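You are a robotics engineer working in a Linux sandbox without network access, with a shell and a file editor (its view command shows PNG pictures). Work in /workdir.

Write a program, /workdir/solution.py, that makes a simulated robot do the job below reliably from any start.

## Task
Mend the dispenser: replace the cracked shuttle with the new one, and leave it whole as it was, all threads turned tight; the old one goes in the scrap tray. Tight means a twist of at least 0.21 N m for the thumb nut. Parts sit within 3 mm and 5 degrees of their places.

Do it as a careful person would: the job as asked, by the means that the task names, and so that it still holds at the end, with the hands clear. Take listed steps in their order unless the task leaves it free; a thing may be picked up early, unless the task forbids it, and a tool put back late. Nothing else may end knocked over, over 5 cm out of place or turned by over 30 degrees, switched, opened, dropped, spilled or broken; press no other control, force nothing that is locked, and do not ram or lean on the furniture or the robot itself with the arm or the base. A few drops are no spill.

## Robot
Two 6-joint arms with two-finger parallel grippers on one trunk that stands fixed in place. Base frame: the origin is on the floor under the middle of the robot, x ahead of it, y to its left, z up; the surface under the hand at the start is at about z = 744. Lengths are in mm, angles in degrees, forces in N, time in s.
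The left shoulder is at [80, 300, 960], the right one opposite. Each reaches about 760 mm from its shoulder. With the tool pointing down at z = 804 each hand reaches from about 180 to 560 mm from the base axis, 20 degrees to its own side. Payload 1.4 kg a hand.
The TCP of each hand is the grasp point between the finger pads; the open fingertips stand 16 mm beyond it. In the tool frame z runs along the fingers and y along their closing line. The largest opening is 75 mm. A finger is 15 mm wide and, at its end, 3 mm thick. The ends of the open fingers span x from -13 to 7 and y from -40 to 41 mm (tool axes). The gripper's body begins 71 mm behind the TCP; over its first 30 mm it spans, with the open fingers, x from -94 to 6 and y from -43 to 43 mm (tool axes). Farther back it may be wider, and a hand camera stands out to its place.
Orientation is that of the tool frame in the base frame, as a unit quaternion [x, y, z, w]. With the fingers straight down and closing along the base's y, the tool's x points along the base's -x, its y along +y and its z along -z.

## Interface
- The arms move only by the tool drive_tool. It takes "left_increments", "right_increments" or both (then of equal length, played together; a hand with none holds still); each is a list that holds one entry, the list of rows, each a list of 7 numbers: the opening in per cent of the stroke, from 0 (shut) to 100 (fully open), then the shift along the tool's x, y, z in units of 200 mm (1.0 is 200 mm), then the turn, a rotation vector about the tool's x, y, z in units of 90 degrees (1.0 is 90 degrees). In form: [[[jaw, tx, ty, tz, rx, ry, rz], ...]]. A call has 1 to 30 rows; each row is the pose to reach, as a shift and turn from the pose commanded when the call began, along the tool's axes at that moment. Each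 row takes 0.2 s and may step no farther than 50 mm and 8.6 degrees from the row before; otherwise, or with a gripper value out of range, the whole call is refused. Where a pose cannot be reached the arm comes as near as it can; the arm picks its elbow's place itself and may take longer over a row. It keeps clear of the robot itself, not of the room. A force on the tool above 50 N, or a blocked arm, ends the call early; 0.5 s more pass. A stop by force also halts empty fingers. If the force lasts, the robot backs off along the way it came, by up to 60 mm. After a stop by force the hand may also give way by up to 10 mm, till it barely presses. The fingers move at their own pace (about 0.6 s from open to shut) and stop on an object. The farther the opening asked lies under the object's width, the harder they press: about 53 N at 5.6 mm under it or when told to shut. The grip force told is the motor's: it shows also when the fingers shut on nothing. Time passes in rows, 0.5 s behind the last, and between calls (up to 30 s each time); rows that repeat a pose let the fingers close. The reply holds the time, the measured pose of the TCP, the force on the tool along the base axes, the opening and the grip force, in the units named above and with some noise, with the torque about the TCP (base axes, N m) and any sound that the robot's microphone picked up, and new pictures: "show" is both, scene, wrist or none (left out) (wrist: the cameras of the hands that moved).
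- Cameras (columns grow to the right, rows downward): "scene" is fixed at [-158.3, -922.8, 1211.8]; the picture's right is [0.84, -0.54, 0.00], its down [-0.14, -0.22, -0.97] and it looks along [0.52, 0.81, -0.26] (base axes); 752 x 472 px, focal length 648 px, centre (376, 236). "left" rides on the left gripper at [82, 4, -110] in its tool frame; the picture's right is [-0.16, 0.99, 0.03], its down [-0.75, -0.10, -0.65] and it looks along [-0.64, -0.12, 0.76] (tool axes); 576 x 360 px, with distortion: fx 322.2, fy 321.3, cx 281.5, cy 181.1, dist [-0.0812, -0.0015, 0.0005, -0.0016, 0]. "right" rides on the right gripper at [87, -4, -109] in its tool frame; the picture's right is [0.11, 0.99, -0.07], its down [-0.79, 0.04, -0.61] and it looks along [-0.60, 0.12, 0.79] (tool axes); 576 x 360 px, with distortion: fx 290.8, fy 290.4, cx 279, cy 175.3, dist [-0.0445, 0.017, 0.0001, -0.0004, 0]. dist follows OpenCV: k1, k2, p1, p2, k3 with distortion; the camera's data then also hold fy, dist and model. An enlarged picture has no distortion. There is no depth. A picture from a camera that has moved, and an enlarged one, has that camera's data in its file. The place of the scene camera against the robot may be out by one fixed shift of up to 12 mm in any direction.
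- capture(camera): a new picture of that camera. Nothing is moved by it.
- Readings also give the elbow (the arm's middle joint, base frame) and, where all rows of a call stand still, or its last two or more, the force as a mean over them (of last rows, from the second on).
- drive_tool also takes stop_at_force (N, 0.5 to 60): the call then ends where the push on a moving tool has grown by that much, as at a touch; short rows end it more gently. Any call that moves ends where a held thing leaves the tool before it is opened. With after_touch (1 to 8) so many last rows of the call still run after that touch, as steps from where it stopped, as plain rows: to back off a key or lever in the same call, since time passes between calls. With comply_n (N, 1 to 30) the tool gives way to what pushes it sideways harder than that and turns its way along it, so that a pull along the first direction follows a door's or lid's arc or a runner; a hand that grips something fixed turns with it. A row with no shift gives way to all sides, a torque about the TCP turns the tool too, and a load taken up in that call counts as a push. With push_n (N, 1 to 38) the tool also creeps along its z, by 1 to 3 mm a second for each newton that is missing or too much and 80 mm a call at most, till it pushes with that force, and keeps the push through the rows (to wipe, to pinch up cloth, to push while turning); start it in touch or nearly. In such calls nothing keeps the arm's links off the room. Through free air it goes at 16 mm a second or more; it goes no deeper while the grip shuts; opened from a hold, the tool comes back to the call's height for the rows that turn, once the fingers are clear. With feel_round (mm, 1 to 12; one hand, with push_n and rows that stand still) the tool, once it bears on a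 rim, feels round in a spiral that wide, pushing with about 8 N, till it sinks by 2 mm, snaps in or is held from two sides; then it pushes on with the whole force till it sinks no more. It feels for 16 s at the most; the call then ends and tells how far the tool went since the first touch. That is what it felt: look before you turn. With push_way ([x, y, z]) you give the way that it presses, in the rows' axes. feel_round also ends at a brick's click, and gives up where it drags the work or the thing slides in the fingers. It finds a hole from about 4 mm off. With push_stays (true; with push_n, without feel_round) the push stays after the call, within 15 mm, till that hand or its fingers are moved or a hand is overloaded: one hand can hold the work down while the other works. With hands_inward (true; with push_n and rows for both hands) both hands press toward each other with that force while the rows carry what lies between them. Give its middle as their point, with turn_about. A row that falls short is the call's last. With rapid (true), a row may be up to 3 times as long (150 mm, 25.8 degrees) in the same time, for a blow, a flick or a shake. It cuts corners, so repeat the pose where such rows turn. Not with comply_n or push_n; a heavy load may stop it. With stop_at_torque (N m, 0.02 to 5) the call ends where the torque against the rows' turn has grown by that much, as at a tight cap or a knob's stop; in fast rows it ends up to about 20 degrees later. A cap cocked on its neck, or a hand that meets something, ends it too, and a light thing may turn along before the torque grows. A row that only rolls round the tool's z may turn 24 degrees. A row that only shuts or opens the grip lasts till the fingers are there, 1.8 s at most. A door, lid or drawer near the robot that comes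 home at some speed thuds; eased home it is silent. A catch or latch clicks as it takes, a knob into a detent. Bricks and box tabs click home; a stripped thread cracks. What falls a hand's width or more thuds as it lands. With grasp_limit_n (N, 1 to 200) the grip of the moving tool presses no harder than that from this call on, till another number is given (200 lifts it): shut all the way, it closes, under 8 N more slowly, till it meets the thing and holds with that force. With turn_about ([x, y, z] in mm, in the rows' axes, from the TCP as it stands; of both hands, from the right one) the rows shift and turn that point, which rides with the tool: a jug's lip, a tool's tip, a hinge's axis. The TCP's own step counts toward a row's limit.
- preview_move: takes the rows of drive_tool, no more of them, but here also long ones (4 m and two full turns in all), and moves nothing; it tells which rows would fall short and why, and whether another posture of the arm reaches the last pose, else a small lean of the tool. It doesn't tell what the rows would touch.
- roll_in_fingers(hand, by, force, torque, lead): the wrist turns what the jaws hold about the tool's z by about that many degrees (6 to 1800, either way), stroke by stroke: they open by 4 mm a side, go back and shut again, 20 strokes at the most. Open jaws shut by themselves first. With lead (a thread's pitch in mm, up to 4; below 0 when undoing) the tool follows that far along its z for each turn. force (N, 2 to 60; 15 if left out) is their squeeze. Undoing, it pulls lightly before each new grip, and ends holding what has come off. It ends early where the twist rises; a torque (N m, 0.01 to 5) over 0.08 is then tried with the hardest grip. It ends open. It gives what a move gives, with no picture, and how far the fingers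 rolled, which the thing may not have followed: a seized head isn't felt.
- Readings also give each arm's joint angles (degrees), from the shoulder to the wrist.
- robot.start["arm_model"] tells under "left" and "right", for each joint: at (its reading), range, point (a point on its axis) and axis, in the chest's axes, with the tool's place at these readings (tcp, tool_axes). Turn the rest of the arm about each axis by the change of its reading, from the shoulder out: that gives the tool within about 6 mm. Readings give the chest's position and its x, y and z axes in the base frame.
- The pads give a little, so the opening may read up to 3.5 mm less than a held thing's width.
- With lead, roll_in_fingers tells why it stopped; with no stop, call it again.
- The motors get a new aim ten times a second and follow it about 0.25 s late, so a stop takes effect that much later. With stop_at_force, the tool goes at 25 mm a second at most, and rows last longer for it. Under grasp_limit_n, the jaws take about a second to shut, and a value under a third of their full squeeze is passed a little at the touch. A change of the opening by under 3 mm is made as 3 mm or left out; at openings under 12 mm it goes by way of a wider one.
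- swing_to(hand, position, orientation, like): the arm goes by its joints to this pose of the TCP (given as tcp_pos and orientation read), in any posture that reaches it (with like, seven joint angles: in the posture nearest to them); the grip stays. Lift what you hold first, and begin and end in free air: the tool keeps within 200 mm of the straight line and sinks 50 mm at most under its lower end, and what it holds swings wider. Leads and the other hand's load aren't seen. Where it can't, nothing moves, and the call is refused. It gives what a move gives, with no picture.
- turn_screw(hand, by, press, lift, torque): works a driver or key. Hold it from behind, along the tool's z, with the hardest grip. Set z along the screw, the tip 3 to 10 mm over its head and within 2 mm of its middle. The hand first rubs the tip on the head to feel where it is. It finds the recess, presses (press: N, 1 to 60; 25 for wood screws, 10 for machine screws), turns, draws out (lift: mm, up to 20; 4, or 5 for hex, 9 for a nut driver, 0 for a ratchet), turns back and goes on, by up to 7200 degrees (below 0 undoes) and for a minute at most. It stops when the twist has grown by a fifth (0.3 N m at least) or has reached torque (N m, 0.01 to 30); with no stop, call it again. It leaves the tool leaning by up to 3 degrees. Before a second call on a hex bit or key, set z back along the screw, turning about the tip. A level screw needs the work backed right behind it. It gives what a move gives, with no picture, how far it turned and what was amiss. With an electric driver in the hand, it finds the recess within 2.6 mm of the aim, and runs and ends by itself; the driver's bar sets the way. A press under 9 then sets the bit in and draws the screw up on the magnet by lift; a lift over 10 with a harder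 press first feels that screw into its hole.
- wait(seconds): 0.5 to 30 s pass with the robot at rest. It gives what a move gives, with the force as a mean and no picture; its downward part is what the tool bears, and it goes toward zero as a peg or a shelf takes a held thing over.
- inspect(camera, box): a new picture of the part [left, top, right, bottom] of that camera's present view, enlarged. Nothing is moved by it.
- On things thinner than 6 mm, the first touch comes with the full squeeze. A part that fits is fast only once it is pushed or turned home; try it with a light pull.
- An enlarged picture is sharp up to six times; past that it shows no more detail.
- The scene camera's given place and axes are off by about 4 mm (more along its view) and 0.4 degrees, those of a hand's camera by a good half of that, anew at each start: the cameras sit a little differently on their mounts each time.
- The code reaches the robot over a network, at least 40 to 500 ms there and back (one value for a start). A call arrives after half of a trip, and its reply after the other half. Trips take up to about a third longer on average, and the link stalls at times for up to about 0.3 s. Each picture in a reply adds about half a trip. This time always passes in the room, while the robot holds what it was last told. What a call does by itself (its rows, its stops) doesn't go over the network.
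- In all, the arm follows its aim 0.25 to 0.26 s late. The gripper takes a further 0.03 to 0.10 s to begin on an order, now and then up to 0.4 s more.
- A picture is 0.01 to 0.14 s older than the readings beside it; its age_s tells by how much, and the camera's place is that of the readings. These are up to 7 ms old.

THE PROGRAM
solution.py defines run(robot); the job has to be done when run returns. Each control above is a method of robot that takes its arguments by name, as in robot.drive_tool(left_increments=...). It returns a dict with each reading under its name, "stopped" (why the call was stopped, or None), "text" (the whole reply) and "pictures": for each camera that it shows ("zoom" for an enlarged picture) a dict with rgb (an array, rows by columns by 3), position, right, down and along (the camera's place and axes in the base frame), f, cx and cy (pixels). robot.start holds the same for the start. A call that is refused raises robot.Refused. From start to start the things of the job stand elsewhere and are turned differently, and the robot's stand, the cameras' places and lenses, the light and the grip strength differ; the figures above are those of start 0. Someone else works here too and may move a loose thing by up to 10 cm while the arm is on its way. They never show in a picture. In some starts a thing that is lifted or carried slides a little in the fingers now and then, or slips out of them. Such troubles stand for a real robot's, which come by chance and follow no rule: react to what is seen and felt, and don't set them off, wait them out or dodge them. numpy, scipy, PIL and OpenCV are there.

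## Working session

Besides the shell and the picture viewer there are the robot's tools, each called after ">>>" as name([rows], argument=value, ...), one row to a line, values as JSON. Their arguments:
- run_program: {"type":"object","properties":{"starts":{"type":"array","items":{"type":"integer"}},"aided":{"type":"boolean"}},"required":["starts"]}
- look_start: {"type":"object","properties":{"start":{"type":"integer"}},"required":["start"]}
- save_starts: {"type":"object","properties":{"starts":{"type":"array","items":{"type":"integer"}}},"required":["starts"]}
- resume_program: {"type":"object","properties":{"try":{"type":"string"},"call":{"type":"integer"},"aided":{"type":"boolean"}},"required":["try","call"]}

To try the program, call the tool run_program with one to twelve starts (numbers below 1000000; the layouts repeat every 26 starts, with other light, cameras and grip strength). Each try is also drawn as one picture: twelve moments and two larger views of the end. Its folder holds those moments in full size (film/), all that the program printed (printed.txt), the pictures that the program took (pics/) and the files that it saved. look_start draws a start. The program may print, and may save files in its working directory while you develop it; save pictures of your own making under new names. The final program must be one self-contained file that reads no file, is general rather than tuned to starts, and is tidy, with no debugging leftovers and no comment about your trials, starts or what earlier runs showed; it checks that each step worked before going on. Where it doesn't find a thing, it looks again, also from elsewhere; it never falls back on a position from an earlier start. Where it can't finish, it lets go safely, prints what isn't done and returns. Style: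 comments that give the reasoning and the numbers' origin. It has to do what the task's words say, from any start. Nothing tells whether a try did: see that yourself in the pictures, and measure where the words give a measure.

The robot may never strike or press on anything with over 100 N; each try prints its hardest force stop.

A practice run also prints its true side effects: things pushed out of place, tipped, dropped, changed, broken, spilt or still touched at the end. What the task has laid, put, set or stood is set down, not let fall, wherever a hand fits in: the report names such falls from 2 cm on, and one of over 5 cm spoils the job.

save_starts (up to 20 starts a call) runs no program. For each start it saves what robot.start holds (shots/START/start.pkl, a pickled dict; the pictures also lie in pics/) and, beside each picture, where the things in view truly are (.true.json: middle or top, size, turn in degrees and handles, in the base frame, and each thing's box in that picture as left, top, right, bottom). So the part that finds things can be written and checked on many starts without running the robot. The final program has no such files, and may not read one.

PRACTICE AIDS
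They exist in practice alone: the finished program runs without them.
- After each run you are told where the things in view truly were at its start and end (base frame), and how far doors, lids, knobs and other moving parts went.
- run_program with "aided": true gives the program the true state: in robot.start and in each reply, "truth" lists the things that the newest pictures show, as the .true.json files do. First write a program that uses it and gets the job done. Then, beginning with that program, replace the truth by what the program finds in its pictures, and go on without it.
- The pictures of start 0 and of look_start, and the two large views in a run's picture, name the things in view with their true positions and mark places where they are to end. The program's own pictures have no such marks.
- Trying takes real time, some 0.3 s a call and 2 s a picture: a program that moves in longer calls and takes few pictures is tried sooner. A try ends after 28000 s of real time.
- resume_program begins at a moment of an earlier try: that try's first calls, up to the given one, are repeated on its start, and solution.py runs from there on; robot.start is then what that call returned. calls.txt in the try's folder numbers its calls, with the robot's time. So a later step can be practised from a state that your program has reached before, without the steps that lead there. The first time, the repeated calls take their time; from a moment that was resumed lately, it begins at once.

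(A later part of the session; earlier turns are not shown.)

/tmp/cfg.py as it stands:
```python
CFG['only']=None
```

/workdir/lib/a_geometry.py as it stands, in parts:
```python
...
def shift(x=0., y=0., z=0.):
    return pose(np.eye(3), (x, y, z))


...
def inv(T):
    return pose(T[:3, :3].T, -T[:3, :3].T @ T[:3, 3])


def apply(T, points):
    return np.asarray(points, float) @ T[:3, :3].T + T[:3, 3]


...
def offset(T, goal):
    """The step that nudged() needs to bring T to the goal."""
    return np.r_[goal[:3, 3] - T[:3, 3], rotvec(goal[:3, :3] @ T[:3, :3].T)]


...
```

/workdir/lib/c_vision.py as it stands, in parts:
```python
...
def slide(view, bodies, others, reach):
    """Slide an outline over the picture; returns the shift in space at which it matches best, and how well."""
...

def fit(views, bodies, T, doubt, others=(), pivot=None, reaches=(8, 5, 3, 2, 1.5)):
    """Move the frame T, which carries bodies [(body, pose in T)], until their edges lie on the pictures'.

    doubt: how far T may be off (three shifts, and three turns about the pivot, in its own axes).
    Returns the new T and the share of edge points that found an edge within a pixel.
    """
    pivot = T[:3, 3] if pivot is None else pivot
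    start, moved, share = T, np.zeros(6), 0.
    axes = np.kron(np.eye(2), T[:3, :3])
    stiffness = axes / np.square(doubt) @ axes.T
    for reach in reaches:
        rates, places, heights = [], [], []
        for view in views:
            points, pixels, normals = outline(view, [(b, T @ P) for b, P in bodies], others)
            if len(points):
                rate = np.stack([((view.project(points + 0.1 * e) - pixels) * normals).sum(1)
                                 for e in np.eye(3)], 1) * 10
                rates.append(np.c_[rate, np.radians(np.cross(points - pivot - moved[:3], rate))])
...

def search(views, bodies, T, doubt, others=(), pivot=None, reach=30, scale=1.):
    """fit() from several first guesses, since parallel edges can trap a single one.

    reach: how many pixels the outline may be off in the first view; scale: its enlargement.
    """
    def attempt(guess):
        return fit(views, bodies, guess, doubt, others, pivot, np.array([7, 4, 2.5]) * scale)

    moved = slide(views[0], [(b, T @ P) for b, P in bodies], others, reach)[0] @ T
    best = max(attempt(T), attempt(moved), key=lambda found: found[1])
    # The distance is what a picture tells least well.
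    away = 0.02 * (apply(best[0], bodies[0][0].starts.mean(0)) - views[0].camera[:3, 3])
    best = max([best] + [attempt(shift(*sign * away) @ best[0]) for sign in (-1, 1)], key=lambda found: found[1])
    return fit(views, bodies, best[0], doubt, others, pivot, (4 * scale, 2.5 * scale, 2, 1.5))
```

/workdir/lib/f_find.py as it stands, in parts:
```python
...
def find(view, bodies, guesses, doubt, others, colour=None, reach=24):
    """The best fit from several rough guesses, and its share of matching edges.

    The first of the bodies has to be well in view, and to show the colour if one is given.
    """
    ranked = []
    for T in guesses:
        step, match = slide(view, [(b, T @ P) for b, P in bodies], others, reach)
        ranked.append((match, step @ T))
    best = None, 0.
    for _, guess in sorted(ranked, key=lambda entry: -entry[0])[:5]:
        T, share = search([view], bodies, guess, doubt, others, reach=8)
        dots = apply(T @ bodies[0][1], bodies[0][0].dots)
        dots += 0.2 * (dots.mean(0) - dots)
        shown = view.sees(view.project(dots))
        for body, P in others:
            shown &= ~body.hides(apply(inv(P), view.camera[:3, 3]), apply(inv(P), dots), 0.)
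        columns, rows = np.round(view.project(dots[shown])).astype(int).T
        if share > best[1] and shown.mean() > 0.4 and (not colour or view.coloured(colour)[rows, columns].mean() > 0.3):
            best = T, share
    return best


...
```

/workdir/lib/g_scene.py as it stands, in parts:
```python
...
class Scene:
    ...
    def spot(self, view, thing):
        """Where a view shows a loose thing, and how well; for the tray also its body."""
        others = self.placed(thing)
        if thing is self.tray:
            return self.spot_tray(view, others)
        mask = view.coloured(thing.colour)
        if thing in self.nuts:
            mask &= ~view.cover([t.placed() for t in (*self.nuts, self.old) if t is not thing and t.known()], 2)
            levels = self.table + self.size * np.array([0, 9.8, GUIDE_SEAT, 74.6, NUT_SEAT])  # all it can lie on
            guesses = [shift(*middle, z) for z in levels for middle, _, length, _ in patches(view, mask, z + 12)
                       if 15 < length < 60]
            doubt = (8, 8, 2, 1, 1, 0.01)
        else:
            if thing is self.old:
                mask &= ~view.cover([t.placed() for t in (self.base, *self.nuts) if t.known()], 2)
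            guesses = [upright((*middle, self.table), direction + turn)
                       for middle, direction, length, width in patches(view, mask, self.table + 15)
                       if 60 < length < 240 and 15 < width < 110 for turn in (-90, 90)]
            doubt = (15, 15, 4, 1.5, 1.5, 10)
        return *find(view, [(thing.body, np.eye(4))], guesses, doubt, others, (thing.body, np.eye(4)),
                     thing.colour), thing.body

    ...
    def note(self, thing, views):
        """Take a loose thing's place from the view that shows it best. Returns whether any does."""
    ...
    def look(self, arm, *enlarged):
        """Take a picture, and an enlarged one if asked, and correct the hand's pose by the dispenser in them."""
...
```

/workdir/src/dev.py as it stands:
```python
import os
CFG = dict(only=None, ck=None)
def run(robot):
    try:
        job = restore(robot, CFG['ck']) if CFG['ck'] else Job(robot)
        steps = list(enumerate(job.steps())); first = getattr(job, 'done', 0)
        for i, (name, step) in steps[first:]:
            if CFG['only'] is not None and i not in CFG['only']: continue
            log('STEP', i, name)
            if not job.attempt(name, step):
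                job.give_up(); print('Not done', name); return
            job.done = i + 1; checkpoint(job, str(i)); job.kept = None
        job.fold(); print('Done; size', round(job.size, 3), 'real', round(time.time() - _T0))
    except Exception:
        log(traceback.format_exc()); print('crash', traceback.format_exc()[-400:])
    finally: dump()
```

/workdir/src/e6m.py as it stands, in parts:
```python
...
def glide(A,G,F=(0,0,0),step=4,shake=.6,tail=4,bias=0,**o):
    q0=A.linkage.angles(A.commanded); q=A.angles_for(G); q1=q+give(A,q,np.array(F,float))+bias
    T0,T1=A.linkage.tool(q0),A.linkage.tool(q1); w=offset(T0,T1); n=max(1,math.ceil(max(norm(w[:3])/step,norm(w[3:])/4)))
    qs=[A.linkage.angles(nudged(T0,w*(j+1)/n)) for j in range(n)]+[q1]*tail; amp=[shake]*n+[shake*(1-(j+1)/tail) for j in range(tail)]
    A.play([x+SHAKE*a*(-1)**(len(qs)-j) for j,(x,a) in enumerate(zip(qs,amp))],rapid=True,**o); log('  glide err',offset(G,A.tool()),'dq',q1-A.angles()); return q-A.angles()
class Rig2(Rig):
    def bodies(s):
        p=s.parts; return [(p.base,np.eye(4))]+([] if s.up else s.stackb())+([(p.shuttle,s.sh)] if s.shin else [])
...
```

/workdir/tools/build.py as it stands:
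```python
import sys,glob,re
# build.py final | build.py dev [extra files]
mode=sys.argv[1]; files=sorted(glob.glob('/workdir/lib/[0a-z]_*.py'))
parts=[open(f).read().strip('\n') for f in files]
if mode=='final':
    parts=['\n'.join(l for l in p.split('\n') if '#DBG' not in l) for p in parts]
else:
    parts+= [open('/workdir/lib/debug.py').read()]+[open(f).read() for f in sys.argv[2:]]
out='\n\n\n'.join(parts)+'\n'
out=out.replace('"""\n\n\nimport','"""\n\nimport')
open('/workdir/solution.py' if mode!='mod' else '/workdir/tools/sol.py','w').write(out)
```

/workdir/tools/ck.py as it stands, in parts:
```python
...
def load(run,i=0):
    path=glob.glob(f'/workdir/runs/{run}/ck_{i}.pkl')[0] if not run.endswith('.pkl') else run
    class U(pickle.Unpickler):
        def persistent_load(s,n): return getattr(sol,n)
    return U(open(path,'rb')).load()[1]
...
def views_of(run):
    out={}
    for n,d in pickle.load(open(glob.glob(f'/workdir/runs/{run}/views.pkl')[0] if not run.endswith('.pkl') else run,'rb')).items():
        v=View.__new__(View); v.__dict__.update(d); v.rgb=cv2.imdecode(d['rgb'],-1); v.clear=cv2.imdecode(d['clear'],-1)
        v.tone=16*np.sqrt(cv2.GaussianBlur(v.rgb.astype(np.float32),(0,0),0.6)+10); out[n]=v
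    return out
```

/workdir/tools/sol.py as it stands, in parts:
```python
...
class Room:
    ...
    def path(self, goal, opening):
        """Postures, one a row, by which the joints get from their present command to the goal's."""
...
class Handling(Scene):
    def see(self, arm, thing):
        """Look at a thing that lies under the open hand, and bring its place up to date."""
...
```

>>> run_program(starts=[3,19,7,0], aided=true)

```text
start 3: the program ran to its end; ended at 54 s after 33 calls; force stops 0; side effects: none; picture: runs/017_start3/film.png
truly, at the start (base frame, mm): dispenser base middle [532.0, 180.0, 813.0], turned -73.0 degrees; shuttle middle [535.0, -27.0, 746.0], turned -84.0 degrees; guide plate middle [537.0, 182.0, 801.0], turned -73.0 degrees; pink hopper cone middle [537.0, 182.0, 811.0], turned -73.0 degrees; hopper tube middle [537.0, 182.0, 840.0], turned -73.0 degrees; top plate middle [537.0, 182.0, 885.0], turned -73.0 degrees; thumb nut middle [522.0, 230.0, 891.0], turned -73.0 degrees; thumb nut middle [552.0, 134.0, 891.0], turned -73.0 degrees; cracked shuttle middle [540.0, 183.0, 796.0], turned -73.0 degrees; scrap tray top [537.0, -222.0, 735.0], turned -76.0 degrees; scrap tray middle [537.0, -222.0, 746.0], turned -76.0 degrees; folded pink t-shirt middle [544.0, -633.0, 761.0], turned -84.0 degrees; folded pink t-shirt middle [548.0, -640.0, 741.0], turned -87.0 degrees
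truly, at the end (base frame, mm): dispenser base middle [532.0, 180.0, 813.0], turned -73.0 degrees; shuttle middle [535.0, -27.0, 746.0], turned -84.0 degrees; guide plate middle [537.0, 182.0, 801.0], turned -73.0 degrees; pink hopper cone middle [537.0, 182.0, 811.0], turned -73.0 degrees; hopper tube middle [537.0, 182.0, 840.0], turned -73.0 degrees; top plate middle [537.0, 182.0, 885.0], turned -73.0 degrees; thumb nut middle [522.0, 230.0, 891.0], turned -73.0 degrees; thumb nut middle [552.0, 134.0, 891.0], turned -73.0 degrees; cracked shuttle middle [540.0, 183.0, 796.0], turned -73.0 degrees; scrap tray top [537.0, -222.0, 735.0], turned -76.0 degrees; spinner leaflet middle [789.0, 412.0, 857.0], turned 94.0 degrees; dispenser leaflet middle [814.0, -18.0, 857.0], turned -92.0 degrees; scrap tray middle [537.0, -222.0, 746.0], turned -76.0 degrees
crash each, reach), (reach, reach), (0, 0)))
    pad_width = np.asarray(pad_width)
ValueError: setting an array element with a sequence. The requested array has an inhomogeneous shape after 2 dimensions. The detected shape was (3, 2) + inhomogeneous part.

start 19: the program ran to its end; ended at 58 s after 34 calls; force stops 0; side effects: none; picture: runs/017_start19/film.png
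truly, at the start (base frame, mm): dispenser base middle [530.0, 145.0, 825.0], turned -85.0 degrees; shuttle middle [562.0, -81.0, 760.0], turned -91.0 degrees; guide plate middle [536.0, 146.0, 814.0], turned -85.0 degrees; pink hopper cone middle [536.0, 146.0, 823.0], turned -85.0 degrees; hopper tube middle [536.0, 146.0, 851.0], turned -85.0 degrees; top plate middle [536.0, 146.0, 894.0], turned -85.0 degrees; thumb nut middle [532.0, 193.0, 900.0], turned -85.0 degrees; thumb nut middle [539.0, 98.0, 900.0], turned -85.0 degrees; cracked shuttle middle [538.0, 146.0, 808.0], turned -85.0 degrees; scrap tray top [550.0, -239.0, 750.0], turned -88.0 degrees; scrap tray middle [550.0, -239.0, 760.0], turned -88.0 degrees; folded pink t-shirt middle [498.0, -658.0, 776.0], turned -88.0 degrees; folded pink t-shirt middle [503.0, -665.0, 756.0], turned -90.0 degrees; spinner leaflet middle [801.0, 372.0, 884.0], turned 91.0 degrees
truly, at the end (base frame, mm): dispenser base middle [530.0, 145.0, 825.0], turned -85.0 degrees; shuttle middle [562.0, -81.0, 760.0], turned -91.0 degrees; guide plate middle [536.0, 146.0, 814.0], turned -85.0 degrees; pink hopper cone middle [536.0, 146.0, 823.0], turned -85.0 degrees; hopper tube middle [536.0, 146.0, 851.0], turned -85.0 degrees; top plate middle [536.0, 146.0, 894.0], turned -85.0 degrees; thumb nut middle [532.0, 193.0, 900.0], turned -85.0 degrees; thumb nut middle [539.0, 98.0, 900.0], turned -85.0 degrees; cracked shuttle middle [538.0, 146.0, 808.0], turned -85.0 degrees; scrap tray top [550.0, -239.0, 750.0], turned -88.0 degrees; spinner leaflet middle [801.0, 372.0, 884.0], turned 91.0 degrees; scrap tray middle [550.0, -239.0, 760.0], turned -88.0 degrees; folded pink t-shirt middle [498.0, -658.0, 776.0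], turned -88.0 degrees; dispenser leaflet middle [807.0, -68.0, 884.0], turned -89.0 degrees
crash each, reach), (reach, reach), (0, 0)))
    pad_width = np.asarray(pad_width)
ValueError: setting an array element with a sequence. The requested array has an inhomogeneous shape after 2 dimensions. The detected shape was (3, 2) + inhomogeneous part.

start 7: the program ran to its end; ended at 49 s after 34 calls; force stops 0; side effects: none; picture: runs/017_start7/film.png
truly, at the start (base frame, mm): dispenser base middle [532.0, 144.0, 824.0], turned -91.0 degrees; shuttle middle [482.0, -33.0, 754.0], turned -140.0 degrees; guide plate middle [537.0, 144.0, 812.0], turned -91.0 degrees; pink hopper cone middle [537.0, 144.0, 822.0], turned -91.0 degrees; hopper tube middle [537.0, 144.0, 853.0], turned -91.0 degrees; top plate middle [537.0, 144.0, 901.0], turned -91.0 degrees; thumb nut middle [539.0, 196.0, 907.0], turned -91.0 degrees; thumb nut middle [536.0, 91.0, 907.0], turned -91.0 degrees; cracked shuttle middle [541.0, 144.0, 806.0], turned -91.0 degrees; scrap tray top [514.0, -184.0, 741.0], turned -102.0 degrees; scrap tray middle [514.0, -184.0, 752.0], turned -102.0 degrees; folded pink t-shirt middle [482.0, -597.0, 768.0], turned -89.0 degrees; folded pink t-shirt middle [486.0, -605.0, 748.0], turned -92.0 degrees; kit leaflet middle [766.0, -482.0, 876.0], turned 103.0 degrees
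truly, at the end (base frame, mm): dispenser base middle [532.0, 144.0, 824.0], turned -91.0 degrees; shuttle middle [482.0, -33.0, 754.0], turned -140.0 degrees; guide plate middle [537.0, 144.0, 812.0], turned -91.0 degrees; pink hopper cone middle [537.0, 144.0, 822.0], turned -91.0 degrees; hopper tube middle [537.0, 144.0, 853.0], turned -91.0 degrees; top plate middle [537.0, 144.0, 901.0], turned -91.0 degrees; thumb nut middle [539.0, 196.0, 907.0], turned -91.0 degrees; thumb nut middle [536.0, 91.0, 907.0], turned -91.0 degrees; cracked shuttle middle [541.0, 144.0, 806.0], turned -91.0 degrees; scrap tray top [514.0, -184.0, 741.0], turned -102.0 degrees; folded pink t-shirt middle [482.0, -597.0, 768.0], turned -89.0 degrees; dispenser leaflet middle [810.0, -18.0, 876.0], turned -91.0 degrees; folded pink t-shirt middle [486.0, -605.0, 748.0], turned -92.0 degrees; scrap tray middle [514.0, -184.0, 752.0], turned -102.0 degrees
crash each, reach), (reach, reach), (0, 0)))
    pad_width = np.asarray(pad_width)
ValueError: setting an array element with a sequence. The requested array has an inhomogeneous shape after 2 dimensions. The detected shape was (3, 2) + inhomogeneous part.

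start 0: the program ran to its end; ended at 56 s after 34 calls; force stops 0; side effects: none; picture: runs/017_start0/film.png
truly, at the start (base frame, mm): dispenser base middle [520.0, 206.0, 829.0], turned -48.0 degrees; shuttle middle [540.0, 14.0, 760.0], turned 43.0 degrees; guide plate middle [524.0, 210.0, 818.0], turned -48.0 degrees; pink hopper cone middle [524.0, 210.0, 828.0], turned -48.0 degrees; hopper tube middle [524.0, 210.0, 858.0], turned -48.0 degrees; top plate middle [524.0, 210.0, 905.0], turned -48.0 degrees; thumb nut middle [489.0, 248.0, 910.0], turned -48.0 degrees; thumb nut middle [559.0, 172.0, 910.0], turned -48.0 degrees; cracked shuttle middle [526.0, 212.0, 812.0], turned -48.0 degrees; scrap tray top [512.0, -153.0, 749.0], turned -87.0 degrees; scrap tray middle [512.0, -153.0, 760.0], turned -87.0 degrees; folded pink t-shirt middle [516.0, -571.0, 774.0], turned -86.0 degrees; folded pink t-shirt middle [520.0, -578.0, 754.0], turned -89.0 degrees; spinner leaflet middle [796.0, 465.0, 873.0], turned 92.0 degrees
truly, at the end (base frame, mm): dispenser base middle [520.0, 206.0, 829.0], turned -48.0 degrees; shuttle middle [540.0, 14.0, 760.0], turned 43.0 degrees; guide plate middle [524.0, 210.0, 818.0], turned -48.0 degrees; pink hopper cone middle [524.0, 210.0, 828.0], turned -48.0 degrees; hopper tube middle [524.0, 210.0, 858.0], turned -48.0 degrees; top plate middle [524.0, 210.0, 905.0], turned -48.0 degrees; thumb nut middle [489.0, 248.0, 910.0], turned -48.0 degrees; thumb nut middle [559.0, 172.0, 910.0], turned -48.0 degrees; cracked shuttle middle [526.0, 212.0, 812.0], turned -48.0 degrees; scrap tray top [512.0, -153.0, 749.0], turned -87.0 degrees; dispenser leaflet middle [779.0, 18.0, 873.0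], turned -85.0 degrees; folded pink t-shirt middle [516.0, -571.0, 774.0], turned -86.0 degrees; folded pink t-shirt middle [520.0, -578.0, 754.0], turned -89.0 degrees; scrap tray middle [512.0, -153.0, 760.0], turned -87.0 degrees
crash each, reach), (reach, reach), (0, 0)))
    pad_width = np.asarray(pad_width)
ValueError: setting an array element with a sequence. The requested array has an inhomogeneous shape after 2 dimensions. The detected shape was (3, 2) + inhomogeneous part.
```

```bash
cd /workdir && python3 - <<'EOF'
p='lib/g_scene.py'; s=open(p).read()
s=s.replace("""doubt, others, (thing.body, np.eye(4)),
                     thing.colour), thing.body""","""doubt, others, thing.colour), thing.body""")
open(p,'w').write(s)
EOF
python3 tools/build.py mod; cat > /tmp/b.py <<'EOF'
import sys,time,os; sys.path.insert(0,'/workdir/tools'); os.makedirs('/tmp/ov',exist_ok=True); os.chdir('/tmp/ov')
from ck import *
j=load('016_start10'); a=views_of('016_start10'); rec=pickle.load(open('/workdir/runs/016_start10/rec.pkl','rb'))
c=34; v=a[c]; arm=j.arms[0]; j.link.state=rec[c-2][2]
Scene.picture=lambda s,*x: v
t=time.time(); vs=j.look(arm); print(time.time()-t); vs=j.look(arm,1,2); print(time.time()-t)
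for n in j.nuts+[j.old,j.new]: j.see(arm,n); print(time.time()-t)
for n in j.nuts+[j.old,j.new,j.tray]: print(j.note(n,[v]),time.time()-t)
EOF
python3 /tmp/b.py; python3 tools/build.py dev src/dev.py /tmp/cfg.py
```

```text
    look left 0.84 res [-1.7  -1.49 -0.29  0.45  0.07  0.01] moved [1.92 0.01]
0.1410689353942871
    look left 0.84 res [-1.65 -1.48 -0.3   0.44  0.09  0.01] moved [1.91 0.01]
0.304476261138916
    look left 0.84 res [-1.7  -1.49 -0.29  0.44  0.07  0.01] moved [1.92 0.01]
    refine thumb nut 0.96 [-0.14  3.16 -3.16  0.1  -0.03 -0.  ]
0.46468615531921387
    look left 0.85 res [-1.7  -1.49 -0.29  0.45  0.07  0.01] moved [1.92 0.02]
    refine thumb nut 0.94 [-0.01 -0.02 -0.02 -0.09  0.04  0.  ]
0.6359775066375732
    look left 0.84 res [-1.71 -1.47 -0.29  0.44  0.07  0.01] moved [1.91 0.02]
    refine cracked shuttle 0.97 [-0.15  0.12  0.08  0.16 -0.   -0.22]
0.8059353828430176
    note new shuttle 0.0 None
    refine new shuttle 1.0 [ 0.18  1.13  3.8   0.43  0.67 -0.53]
0.9368245601654053
    note thumb nut 0.86 (array([518.73, 147.85, 899.77]), 1.7809639586893235e-05)
True 1.1361258029937744
    note thumb nut 0.96 (array([485.14,  53.64, 897.32]), -5.320378479658457e-05)
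True 1.3336615562438965
    note cracked shuttle 0.0 None
False 1.3457257747650146
    note new shuttle 0.0 None
False 1.4375190734863281
    tray 0.2 [np.float64(56.0), np.float64(76.0)] 0.83 [56.  73.  30.7] [ 558.91 -238.96  746.36] 84.53
    note scrap tray 0.44 (array([ 558.91, -238.96,  746.36]), 84.52904339786151)
False 2.475273609161377
```

```bash
cd /workdir && python3 - <<'EOF'
p='lib/c_vision.py'; s=open(p).read()
s=s.replace("def fit(views, bodies, T, doubt, others=(), pivot=None, reaches=(8, 5, 3, 2, 1.5)):","def fit(views, bodies, T, doubt, others=(), pivot=None, reaches=(8, 5, 3, 2, 1.5), guess=None):")
s=s.replace("""    start, moved, share = T, np.zeros(6), 0.
    axes = np.kron(np.eye(2), T[:3, :3])
""","""    start, T, share = T, T if guess is None else guess, 0.
    moved = np.r_[apply(T @ inv(start), pivot) - pivot, offset(start, T)[3:]]
    axes = np.kron(np.eye(2), start[:3, :3])
""")
old=s[s.index("def search("):]
new='''def search(views, bodies, T, doubt, others=(), pivot=None, reach=30, scale=1., guess=None):
    """fit() from several first guesses, since parallel edges can trap a single one.

    reach: how many pixels the outline may be off in the first view; scale: its enlargement.
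    """
    def attempt(first, reaches=(7 * scale, 4 * scale, 2.5 * scale)):
        return fit(views, bodies, T, doubt, others, pivot, reaches, first)

    guess = T if guess is None else guess
    moved = slide(views[0], [(b, guess @ P) for b, P in bodies], others, reach)[0] @ guess
    best = max(attempt(guess), attempt(moved), key=lambda found: found[1])
    # The distance is what a picture tells least well.
    away = 0.02 * (apply(best[0], bodies[0][0].starts.mean(0)) - views[0].camera[:3, 3])
    best = max([best] + [attempt(shift(*sign * away) @ best[0]) for sign in (-1, 1)], key=lambda found: found[1])
    return attempt(best[0], (4 * scale, 2.5 * scale, 2, 1.5))
'''
s=s.replace(old,new); open(p,'w').write(s)
p='lib/f_find.py'; s=open(p).read()
s=s.replace("ranked.append((match, step @ T))","ranked.append((match, T, step @ T))").replace("""    for _, guess in sorted(ranked, key=lambda entry: -entry[0])[:5]:
        T, share = search([view], bodies, guess, doubt, others, reach=8)""","""    for _, T, guess in sorted(ranked, key=lambda entry: -entry[0])[:5]:
        T, share = search([view], bodies, T, doubt, others, reach=8, guess=guess)""")
open(p,'w').write(s)
EOF
python3 tools/build.py mod; python3 /tmp/b.py | grep -v look; python3 tools/build.py dev src/dev.py /tmp/cfg.py; ls /tmp/ov
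```

```text
0.12545347213745117
0.2624971866607666
    refine thumb nut 0.92 [ 0.19  0.01 -0.   -0.03  0.   -0.  ]
0.40029478073120117
    refine thumb nut 0.94 [ 0.01 -0.01 -0.01 -0.05  0.02  0.  ]
0.5423276424407959
    refine cracked shuttle 0.97 [-0.16  0.1   0.04  0.11 -0.   -0.15]
0.693469762802124
    note new shuttle 0.0 None
    refine new shuttle 0.98 [-1.02  1.4   2.52  0.22  0.47 -0.2 ]
0.8084306716918945
    note thumb nut 0.96 (array([519.6 , 147.49, 898.93]), -9.992321254485487e-06)
True 0.9847662448883057
    note thumb nut 0.98 (array([484.4 ,  54.35, 898.3 ]), 3.307335938805459e-05)
True 1.1603171825408936
    note cracked shuttle 0.0 None
False 1.1709277629852295
    note new shuttle 0.0 None
False 1.2500710487365723
    tray 0.2 [np.float64(56.0), np.float64(76.0)] 0.89 [56.  82.  28.5] [ 567.16 -239.91  747.35] 84.18
    note scrap tray 0.44 (array([ 567.16, -239.91,  747.35]), 84.17648774813384)
False 2.130039930343628
o0000_cra.jpg
o0000_new.jpg
o0000_thu.jpg
```

View /tmp/ov/o0000_new.jpg

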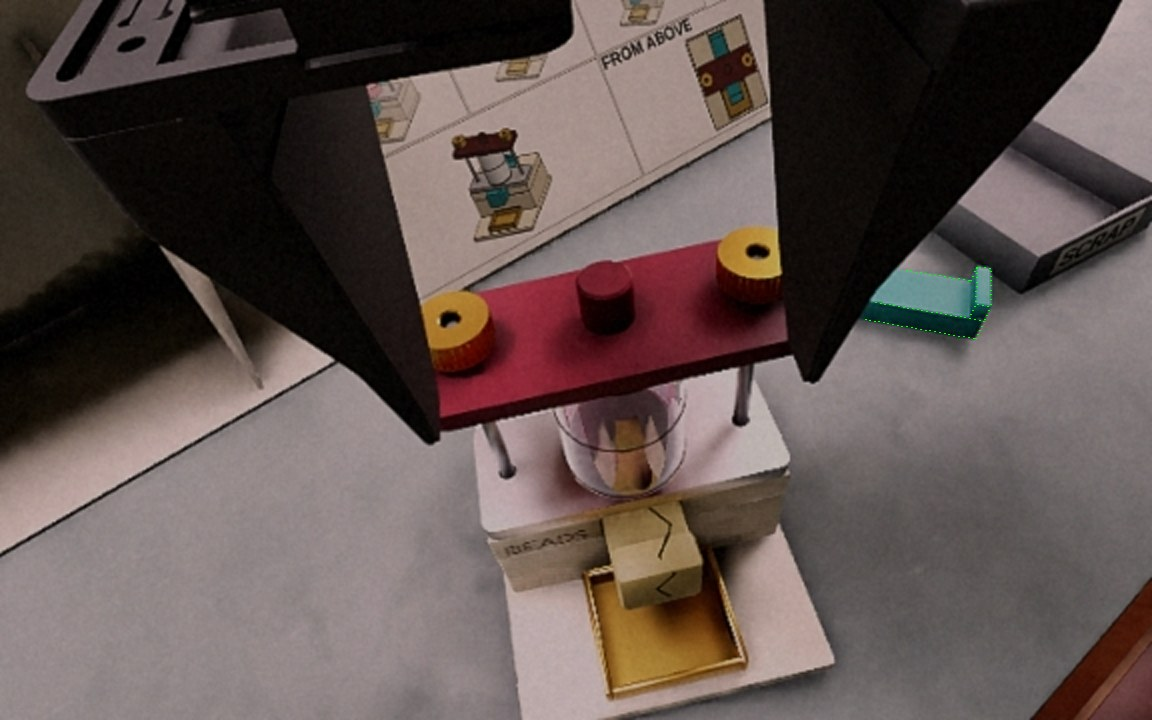

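>>> run_program(starts=[3,19,7,0], aided=true)

```text
start 3: the program ran to its end; ended at 693 s after 306 calls; force stops 0; side effects: none; picture: runs/018_start3/film.png
truly, at the start (base frame, mm): dispenser base middle [532.0, 180.0, 813.0], turned -73.0 degrees; shuttle middle [535.0, -27.0, 746.0], turned -84.0 degrees; guide plate middle [537.0, 182.0, 801.0], turned -73.0 degrees; pink hopper cone middle [537.0, 182.0, 811.0], turned -73.0 degrees; hopper tube middle [537.0, 182.0, 840.0], turned -73.0 degrees; top plate middle [537.0, 182.0, 885.0], turned -73.0 degrees; thumb nut middle [522.0, 230.0, 891.0], turned -73.0 degrees; thumb nut middle [552.0, 134.0, 891.0], turned -73.0 degrees; cracked shuttle middle [540.0, 183.0, 796.0], turned -73.0 degrees; scrap tray top [537.0, -222.0, 735.0], turned -76.0 degrees; scrap tray middle [537.0, -222.0, 746.0], turned -76.0 degrees; folded pink t-shirt middle [544.0, -633.0, 761.0], turned -84.0 degrees; folded pink t-shirt middle [548.0, -640.0, 741.0], turned -87.0 degrees
truly, at the end (base frame, mm): dispenser base middle [490.0, 184.0, 813.0], turned -109.0 degrees; shuttle middle [499.0, 181.0, 796.0], turned -109.0 degrees; guide plate middle [496.0, 181.0, 801.0], turned -109.0 degrees; pink hopper cone middle [496.0, 181.0, 811.0], turned -111.0 degrees; hopper tube middle [495.0, 180.0, 840.0], turned -108.0 degrees; top plate middle [496.0, 184.0, 889.0], turned -109.0 degrees; thumb nut middle [512.0, 229.0, 887.0], turned 39.0 degrees; thumb nut middle [496.0, 164.0, 899.0], turned 110.0 degrees; cracked shuttle middle [542.0, -207.0, 750.0], turned -77.0 degrees; scrap tray top [537.0, -222.0, 735.0], turned -76.0 degrees; scrap tray middle [537.0, -222.0, 746.0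], turned -76.0 degrees
Trouble in scrapping the cracked shuttle: the cracked shuttle sticks 33 mm from home.
Trouble in putting back the first nut: the dispenser isn't seen where it was.
Trouble in putting back the first nut: the dispenser isn't seen where it was.
Trouble in putting back the first nut: the dispenser isn't seen where it was.
Trouble in putting back the first nut: the dispenser isn't seen where it was.
Trouble in putting back the first nut: the dispenser isn't seen where it was.
Not done putting back the first nut

start 19: the program ran to its end; ended at 902 s after 410 calls; force stops 0; side effects: none; picture: runs/018_start19/film.png
truly, at the start (base frame, mm): dispenser base middle [530.0, 145.0, 825.0], turned -85.0 degrees; shuttle middle [562.0, -81.0, 760.0], turned -91.0 degrees; guide plate middle [536.0, 146.0, 814.0], turned -85.0 degrees; pink hopper cone middle [536.0, 146.0, 823.0], turned -85.0 degrees; hopper tube middle [536.0, 146.0, 851.0], turned -85.0 degrees; top plate middle [536.0, 146.0, 894.0], turned -85.0 degrees; thumb nut middle [532.0, 193.0, 900.0], turned -85.0 degrees; thumb nut middle [539.0, 98.0, 900.0], turned -85.0 degrees; cracked shuttle middle [538.0, 146.0, 808.0], turned -85.0 degrees; scrap tray top [550.0, -239.0, 750.0], turned -88.0 degrees; scrap tray middle [550.0, -239.0, 760.0], turned -88.0 degrees; folded pink t-shirt middle [498.0, -658.0, 776.0], turned -88.0 degrees; folded pink t-shirt middle [503.0, -665.0, 756.0], turned -90.0 degrees; spinner leaflet middle [801.0, 372.0, 884.0], turned 91.0 degrees
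truly, at the end (base frame, mm): dispenser base middle [520.0, 146.0, 825.0], turned -86.0 degrees; shuttle middle [528.0, 146.0, 808.0], turned -86.0 degrees; guide plate middle [525.0, 147.0, 814.0], turned -86.0 degrees; pink hopper cone middle [526.0, 147.0, 823.0], turned -89.0 degrees; hopper tube middle [525.0, 147.0, 851.0], turned -86.0 degrees; top plate middle [524.0, 147.0, 894.0], turned -86.0 degrees; thumb nut middle [522.0, 194.0, 900.0], turned -138.0 degrees; thumb nut middle [528.0, 98.0, 900.0], turned 160.0 degrees; cracked shuttle middle [554.0, -227.0, 764.0], turned -89.0 degrees; scrap tray top [550.0, -239.0, 750.0], turned -88.0 degrees; scrap tray middle [550.0, -239.0, 760.0], turned -88.0 degrees; folded pink t-shirt middle [498.0, -658.0, 776.0], turned -88.0 degrees
Done; size 0.962 real 1686

start 7: the program ran to its end; ended at 849 s after 427 calls; force stops 0; side effects: none; picture: runs/018_start7/film.png
truly, at the start (base frame, mm): dispenser base middle [532.0, 144.0, 824.0], turned -91.0 degrees; shuttle middle [482.0, -33.0, 754.0], turned -140.0 degrees; guide plate middle [537.0, 144.0, 812.0], turned -91.0 degrees; pink hopper cone middle [537.0, 144.0, 822.0], turned -91.0 degrees; hopper tube middle [537.0, 144.0, 853.0], turned -91.0 degrees; top plate middle [537.0, 144.0, 901.0], turned -91.0 degrees; thumb nut middle [539.0, 196.0, 907.0], turned -91.0 degrees; thumb nut middle [536.0, 91.0, 907.0], turned -91.0 degrees; cracked shuttle middle [541.0, 144.0, 806.0], turned -91.0 degrees; scrap tray top [514.0, -184.0, 741.0], turned -102.0 degrees; scrap tray middle [514.0, -184.0, 752.0], turned -102.0 degrees; folded pink t-shirt middle [482.0, -597.0, 768.0], turned -89.0 degrees; folded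 pink t-shirt middle [486.0, -605.0, 748.0], turned -92.0 degrees; kit leaflet middle [766.0, -482.0, 876.0], turned 103.0 degrees
truly, at the end (base frame, mm): dispenser base middle [526.0, 145.0, 824.0], turned -92.0 degrees; shuttle middle [536.0, 145.0, 806.0], turned -93.0 degrees; guide plate middle [533.0, 145.0, 812.0], turned -93.0 degrees; pink hopper cone middle [532.0, 145.0, 822.0], turned -93.0 degrees; hopper tube middle [532.0, 145.0, 853.0], turned -93.0 degrees; top plate middle [532.0, 145.0, 901.0], turned -93.0 degrees; thumb nut middle [535.0, 197.0, 907.0], turned 173.0 degrees; thumb nut middle [530.0, 92.0, 907.0], turned 167.0 degrees; cracked shuttle middle [508.0, -195.0, 757.0], turned -102.0 degrees; scrap tray top [514.0, -184.0, 741.0], turned -102.0 degrees; folded pink t-shirt middle [482.0, -597.0, 768.0], turned -89.0 degrees; folded pink t-shirt middle [486.0, -605.0, 748.0], turned -92.0 degrees; scrap tray middle [514.0, -184.0, 752.0], turned -102.0 degrees
Done; size 1.053 real 1642

start 0: the program ran to its end; ended at 973 s after 469 calls; force stops 0; side effects: none; picture: runs/018_start0/film.png
truly, at the start (base frame, mm): dispenser base middle [520.0, 206.0, 829.0], turned -48.0 degrees; shuttle middle [540.0, 14.0, 760.0], turned 43.0 degrees; guide plate middle [524.0, 210.0, 818.0], turned -48.0 degrees; pink hopper cone middle [524.0, 210.0, 828.0], turned -48.0 degrees; hopper tube middle [524.0, 210.0, 858.0], turned -48.0 degrees; top plate middle [524.0, 210.0, 905.0], turned -48.0 degrees; thumb nut middle [489.0, 248.0, 910.0], turned -48.0 degrees; thumb nut middle [559.0, 172.0, 910.0], turned -48.0 degrees; cracked shuttle middle [526.0, 212.0, 812.0], turned -48.0 degrees; scrap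 tray top [512.0, -153.0, 749.0], turned -87.0 degrees; scrap tray middle [512.0, -153.0, 760.0], turned -87.0 degrees; folded pink t-shirt middle [516.0, -571.0, 774.0], turned -86.0 degrees; folded pink t-shirt middle [520.0, -578.0, 754.0], turned -89.0 degrees; spinner leaflet middle [796.0, 465.0, 873.0], turned 92.0 degrees
truly, at the end (base frame, mm): dispenser base middle [519.0, 205.0, 829.0], turned -48.0 degrees; shuttle middle [526.0, 212.0, 812.0], turned -48.0 degrees; guide plate middle [524.0, 209.0, 818.0], turned -48.0 degrees; pink hopper cone middle [523.0, 209.0, 828.0], turned -48.0 degrees; hopper tube middle [523.0, 208.0, 858.0], turned -48.0 degrees; top plate middle [523.0, 208.0, 905.0], turned -48.0 degrees; thumb nut middle [489.0, 247.0, 910.0], turned -149.0 degrees; thumb nut middle [558.0, 171.0, 910.0], turned -135.0 degrees; cracked shuttle middle [509.0, -136.0, 764.0], turned -85.0 degrees; scrap tray top [512.0, -153.0, 749.0], turned -87.0 degrees; folded pink t-shirt middle [516.0, -571.0, 774.0], turned -86.0 degrees; folded pink t-shirt middle [520.0, -578.0, 754.0], turned -89.0 degrees
Done; size 1.037 real 1775
```

```bash
cd /workdir; for s in 3 19 7 0; do grep CHECKPOINT runs/018_start$s/log.txt | awk '{printf "%s:%s/%d ", $2,$4,$6}'; echo " pics $(grep -cE '#[0-9]+ (cap|ins)' runs/018_start$s/log.txt)"; done; awk '/STEP 3/{p=1} /STEP 4/{p=0} p' runs/018_start3/log.txt | grep -vE "path|cap|glide miss" | sed 's/  */ /g; s/rapid=True//; s/M\[[^]]*\]//' | cut -c1-130 | head -70
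```

```text
0:36/67 1:74/257 2:113/451 3:191/788 4:239/969  pics 80
0:37/64 1:71/238 2:107/458 3:152/653 4:207/925 5:243/1079 6:278/1243 7:409/1684  pics 79
0:37/61 1:74/246 2:114/456 3:172/702 4:226/948 5:268/1103 6:309/1266 7:426/1639  pics 76
0:37/66 1:75/263 2:117/510 3:161/661 4:228/915 5:267/1083 6:308/1266 7:468/1773  pics 83
 STEP 3 scrapping the cracked shuttle
 EXCHANGE 1.15 left -1 61
 #114 drive L 15r  t288.0 p[255.3,378.8,1017.7] F[3.7,0.4,4.1]  w36.0 g0.1 left joints allow a turn about the tool's z of: [130.0,
 #115 drive R 30r  t294.8 p[456.0,152.6,831.1] F[-7.0,-10.1,0.9]  w49.9 g0.1 right joints allow a turn about the tool's z of: [80.
 look right 0.82 res [ 3.31 -0.29 2.06 -0.3 0.64 0.84] moved [3.04 0.84]
 refine cracked shuttle 0.83 [-0.26 3.8 0.05 0.12 -0. -0.09]
 #117 drive R 1r  t296.3 p[458.9,155.1,822.3] F[-4.7,-7.9,0.4]  w49.9 g0.0 right joints allow a turn about the tool's z of: [80.0,
 #118 drive R 8r  t298.6 p[482.9,163.2,805.6] F[-1.0,-1.5,0.2]  w49.9 g0.1 right joints allow a turn about the tool's z of: [80.0,
 look right 0.81 res [ 5.15 0.67 0.46 0.21 -0.24 1.1 ] moved [4.99 1.1 ]
 refine cracked shuttle 0.75 [ 0.05 0.52 -0.07 0.45 0. 0.03]
 #120 drive R 6r  t301.3 p[481.8,162.0,803.6] F[-2.7,-2.8,0.8]  w49.9 g0.2 right joints allow a turn about the tool's z of: [80.0,
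 #121 drive R 1r  t302.6 p[482.3,161.9,803.9] F[-2.83,-3.13,0.21]  w31.3 g59.3 right joints allow a turn about the tool's z of: [8
 look right 0.83 res [ 4.99 1.18 0.7 0.11 -0.27 0.11] moved [4.98 0.11]
 refine cracked shuttle 0.92 [-0.45 -0.34 3.3 3.75 0.01 0.01]
 #123 drive R 10r  t306.0 p[466.4,156.2,809.1] F[4.6,5.8,-1.4]  w31.3 g58.6 right joints allow a turn about the tool's z of: [80.0
 SLIDE 69.0 0 9.36
 #124 drive R 7r  t308.1 p[461.2,155.1,809.4] F[1.0,0.6,0.4]  w31.3 g58.7 right joints allow a turn about the tool's z of: [80.0, 
 SLIDE 69.0 1.2 4.16
 #125 drive L 12r  t311.4 p[503.8,280.0,835.7] F[-5.6,-2.1,1.3]  w65.8 g0.1 left joints allow a turn about the tool's z of: [30.0,
 look left 0.76 res [ 3.84 -1.22 -1.64 0.05 0.08 1.06] moved [5.64 1.06]
 #127 drive L 1r  t312.9 p[505.2,273.2,834.1] F[-0.8,-0.5,-0.6]  w65.8 g0.1 left joints allow a turn about the tool's z of: [30.0,
 #128 drive L 9r  t315.5 p[515.2,236.1,817.3] F[-0.7,-0.4,-0.5]  w65.8 g0.0 left joints allow a turn about the tool's z of: [40.0,
 look left 0.75 res [ 3.88 0.35 -2.89 -0.59 -0.05 1.41] moved [5.26 1.41]
 #130 drive L 6r  t318.0 p[516.9,234.5,817.3] F[-0.5,0.3,-0.1]  w65.8 g0.1 left joints allow a turn about the tool's z of: [40.0, 
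 #131 drive L 1r  t319.8 p[516.1,234.0,816.9] F[-0.66,-0.13,0.14]  w51.3 g58.5 left joints allow a turn about the tool's z of: [40
 look left 0.8 res [ 4.05 0.57 -2.35 -0.37 0.39 0.44] moved [4.64 0.44]
 #133 drive L 10r  t323.1 p[516.9,235.5,827.0] F[0.4,0.0,-0.8]  w51.3 g58.6 left joints allow a turn about the tool's z of: [40.0,
 LIFT 1.5 6.62 6.29
 #134 drive L 6r  t325.1 p[516.3,235.0,828.4] F[3.9,0.8,-4.9]  w51.3 g58.8 left joints allow a turn about the tool's z of: [40.0, 
 LIFT 2.29 4.65 6.29
 #135 drive L 6r  t327.1 p[516.5,234.3,831.6] F[-0.4,-0.6,-3.7]  w51.3 g58.8 left joints allow a turn about the tool's z of: [40.0
 LIFT 2.84 1.28 6.29
 #136 drive L 6r  t329.1 p[516.3,233.3,831.7] F[3.3,2.2,-3.6]  w51.3 g58.3 left joints allow a turn about the tool's z of: [40.0, 
 LIFT 3.0 1.0 6.29
 #137 drive L 6r  t331.1 p[516.7,232.8,833.0] F[-6.9,-2.0,-2.3]  w51.3 g58.7 left joints allow a turn about the tool's z of: [40.0
 LIFT 3.12 -0.26 6.29
 look right 0.75 res [ 4.08 -1.48 1.33 -0.13 -0.2 0.21] moved [4.07 0.21]
 refine hopper 0.77 [-1.28 -0. 3. -0. 1.1 -0. ]
 GAP -3.26 1.11
 #139 drive L 6r  t333.6 p[517.0,234.3,829.5] F[-0.2,1.7,-2.6]  w51.3 g58.7 left joints allow a turn about the tool's z of: [40.0,
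 LIFT 3.12 -0.78 6.34
 #140 drive L 6r  t335.6 p[516.4,233.3,828.7] F[7.1,4.5,-5.2]  w51.3 g58.5 left joints allow a turn about the tool's z of: [40.0, 
 LIFT 3.02 0.03 6.34
 #141 drive R 7r  t337.9 p[449.1,152.0,808.7] F[1.8,-1.1,-0.7]  w31.3 g59.1 right joints allow a turn about the tool's z of: [80.0
 SLIDE 50 0 9.15
 #142 drive R 7r  t340.1 p[448.4,151.7,808.7] F[3.4,-0.4,-1.0]  w31.3 g58.3 right joints allow a turn about the tool's z of: [80.0
 SLIDE 50 1.2 8.42
 #143 drive R 7r  t342.3 p[448.0,151.6,808.7] F[5.4,2.5,-0.2]  w31.3 g59.4 right joints allow a turn about the tool's z of: [80.0,
 SLIDE 50 2.5 8.01
 TROUBLE scrapping the cracked shuttle the cracked shuttle sticks 33 mm from home
 #144 drive L 11r  t345.3 p[515.4,234.4,817.0] F[-0.4,0.3,1.1]  w51.3 g58.3 left joints allow a turn about the tool's z of: [40.0,
 #145 drive L 2r  t346.7 p[515.5,233.8,816.9] F[0.7,1.1,0.0]  w66.4 g0.1 left joints allow a turn about the tool's z of: [40.0, -2
 #146 drive L 4r  t348.4 p[502.2,275.1,833.4] F[0.3,-0.4,-1.5]  w66.4 g0.0 left joints allow a turn about the tool's z of: [30.0, 
 #147 drive L 12r  t351.5 p[253.2,376.9,1017.2] F[2.2,0.2,2.0]  w66.4 g0.1 left joints allow a turn about the tool's z of: [130.0,
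 #148 drive R 2r  t352.9 p[450.2,151.1,809.0] F[0.4,-0.5,-0.2]  w50.5 g0.1 right joints allow a turn about the tool's z of: [80.0,
 #149 drive R 3r  t354.3 p[429.1,141.7,831.0] F[3.3,4.0,-1.7]  w50.5 g0.1 right joints allow a turn about the tool's z of: [80.0, 
 EXCHANGE 1.2 left -1 61
 #150 drive R 1r  t355.4 p[423.5,139.3,823.7] F[2.9,6.1,-0.3]  w50.5 g0.1 right joints allow a turn about the tool's z of: [80.0, 
 look right 0.89 res [ 2.8 -3.13 0.87 -0.5 0.81 0.18] moved [3.89 0.17]
 refine cracked shuttle 0.85 [-0.2 1.68 0.01 0.36 -0. -0.09]
 #152 drive R 1r  t356.9 p[430.2,144.3,826.3] F[-4.7,-8.1,0.3]  w50.5 g0.0 right joints allow a turn about the tool's z of: [80.0,
 #153 drive R 8r  t359.4 p[449.8,153.8,807.6] F[1.3,0.2,0.3]  w50.5 g0.1 right joints allow a turn about the tool's z of: [80.0, -
 look right 0.83 res [ 2.21 -1.56 1.61 -0.44 0.82 0.45] moved [2.43 0.45]
 refine cracked shuttle 0.75 [0.2 0.09 0. 0.12 0. 0.07]
 #155 drive R 6r  t361.9 p[450.6,152.7,804.5] F[2.2,1.5,0.5]  w50.5 g0.1 right joints allow a turn about the tool's z of: [80.0, -
 #156 drive R 1r  t363.6 p[450.6,152.8,803.9] F[1.1,2.25,0.59]  w31.3 g59.1 right joints allow a turn about the tool's z of: [80.0
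 look right 0.88 res [ 1.59 -0.54 2.21 -0.86 1.15 -0.17] moved [2.23 0.17]
 refine cracked shuttle 0.96 [ 0.36 -0.66 4.2 3.35 -0.25 0.08]
 #158 drive L 12r  t367.6 p[505.5,280.8,832.7] F[-7.0,-3.5,0.7]  w66.4 g0.1 left joints allow a turn about the tool's z of: [30.0,
 look left 0.84 res [ 4.15 1.27 -1.06 -0.07 0.14 0.58] moved [5.39 0.58]
```

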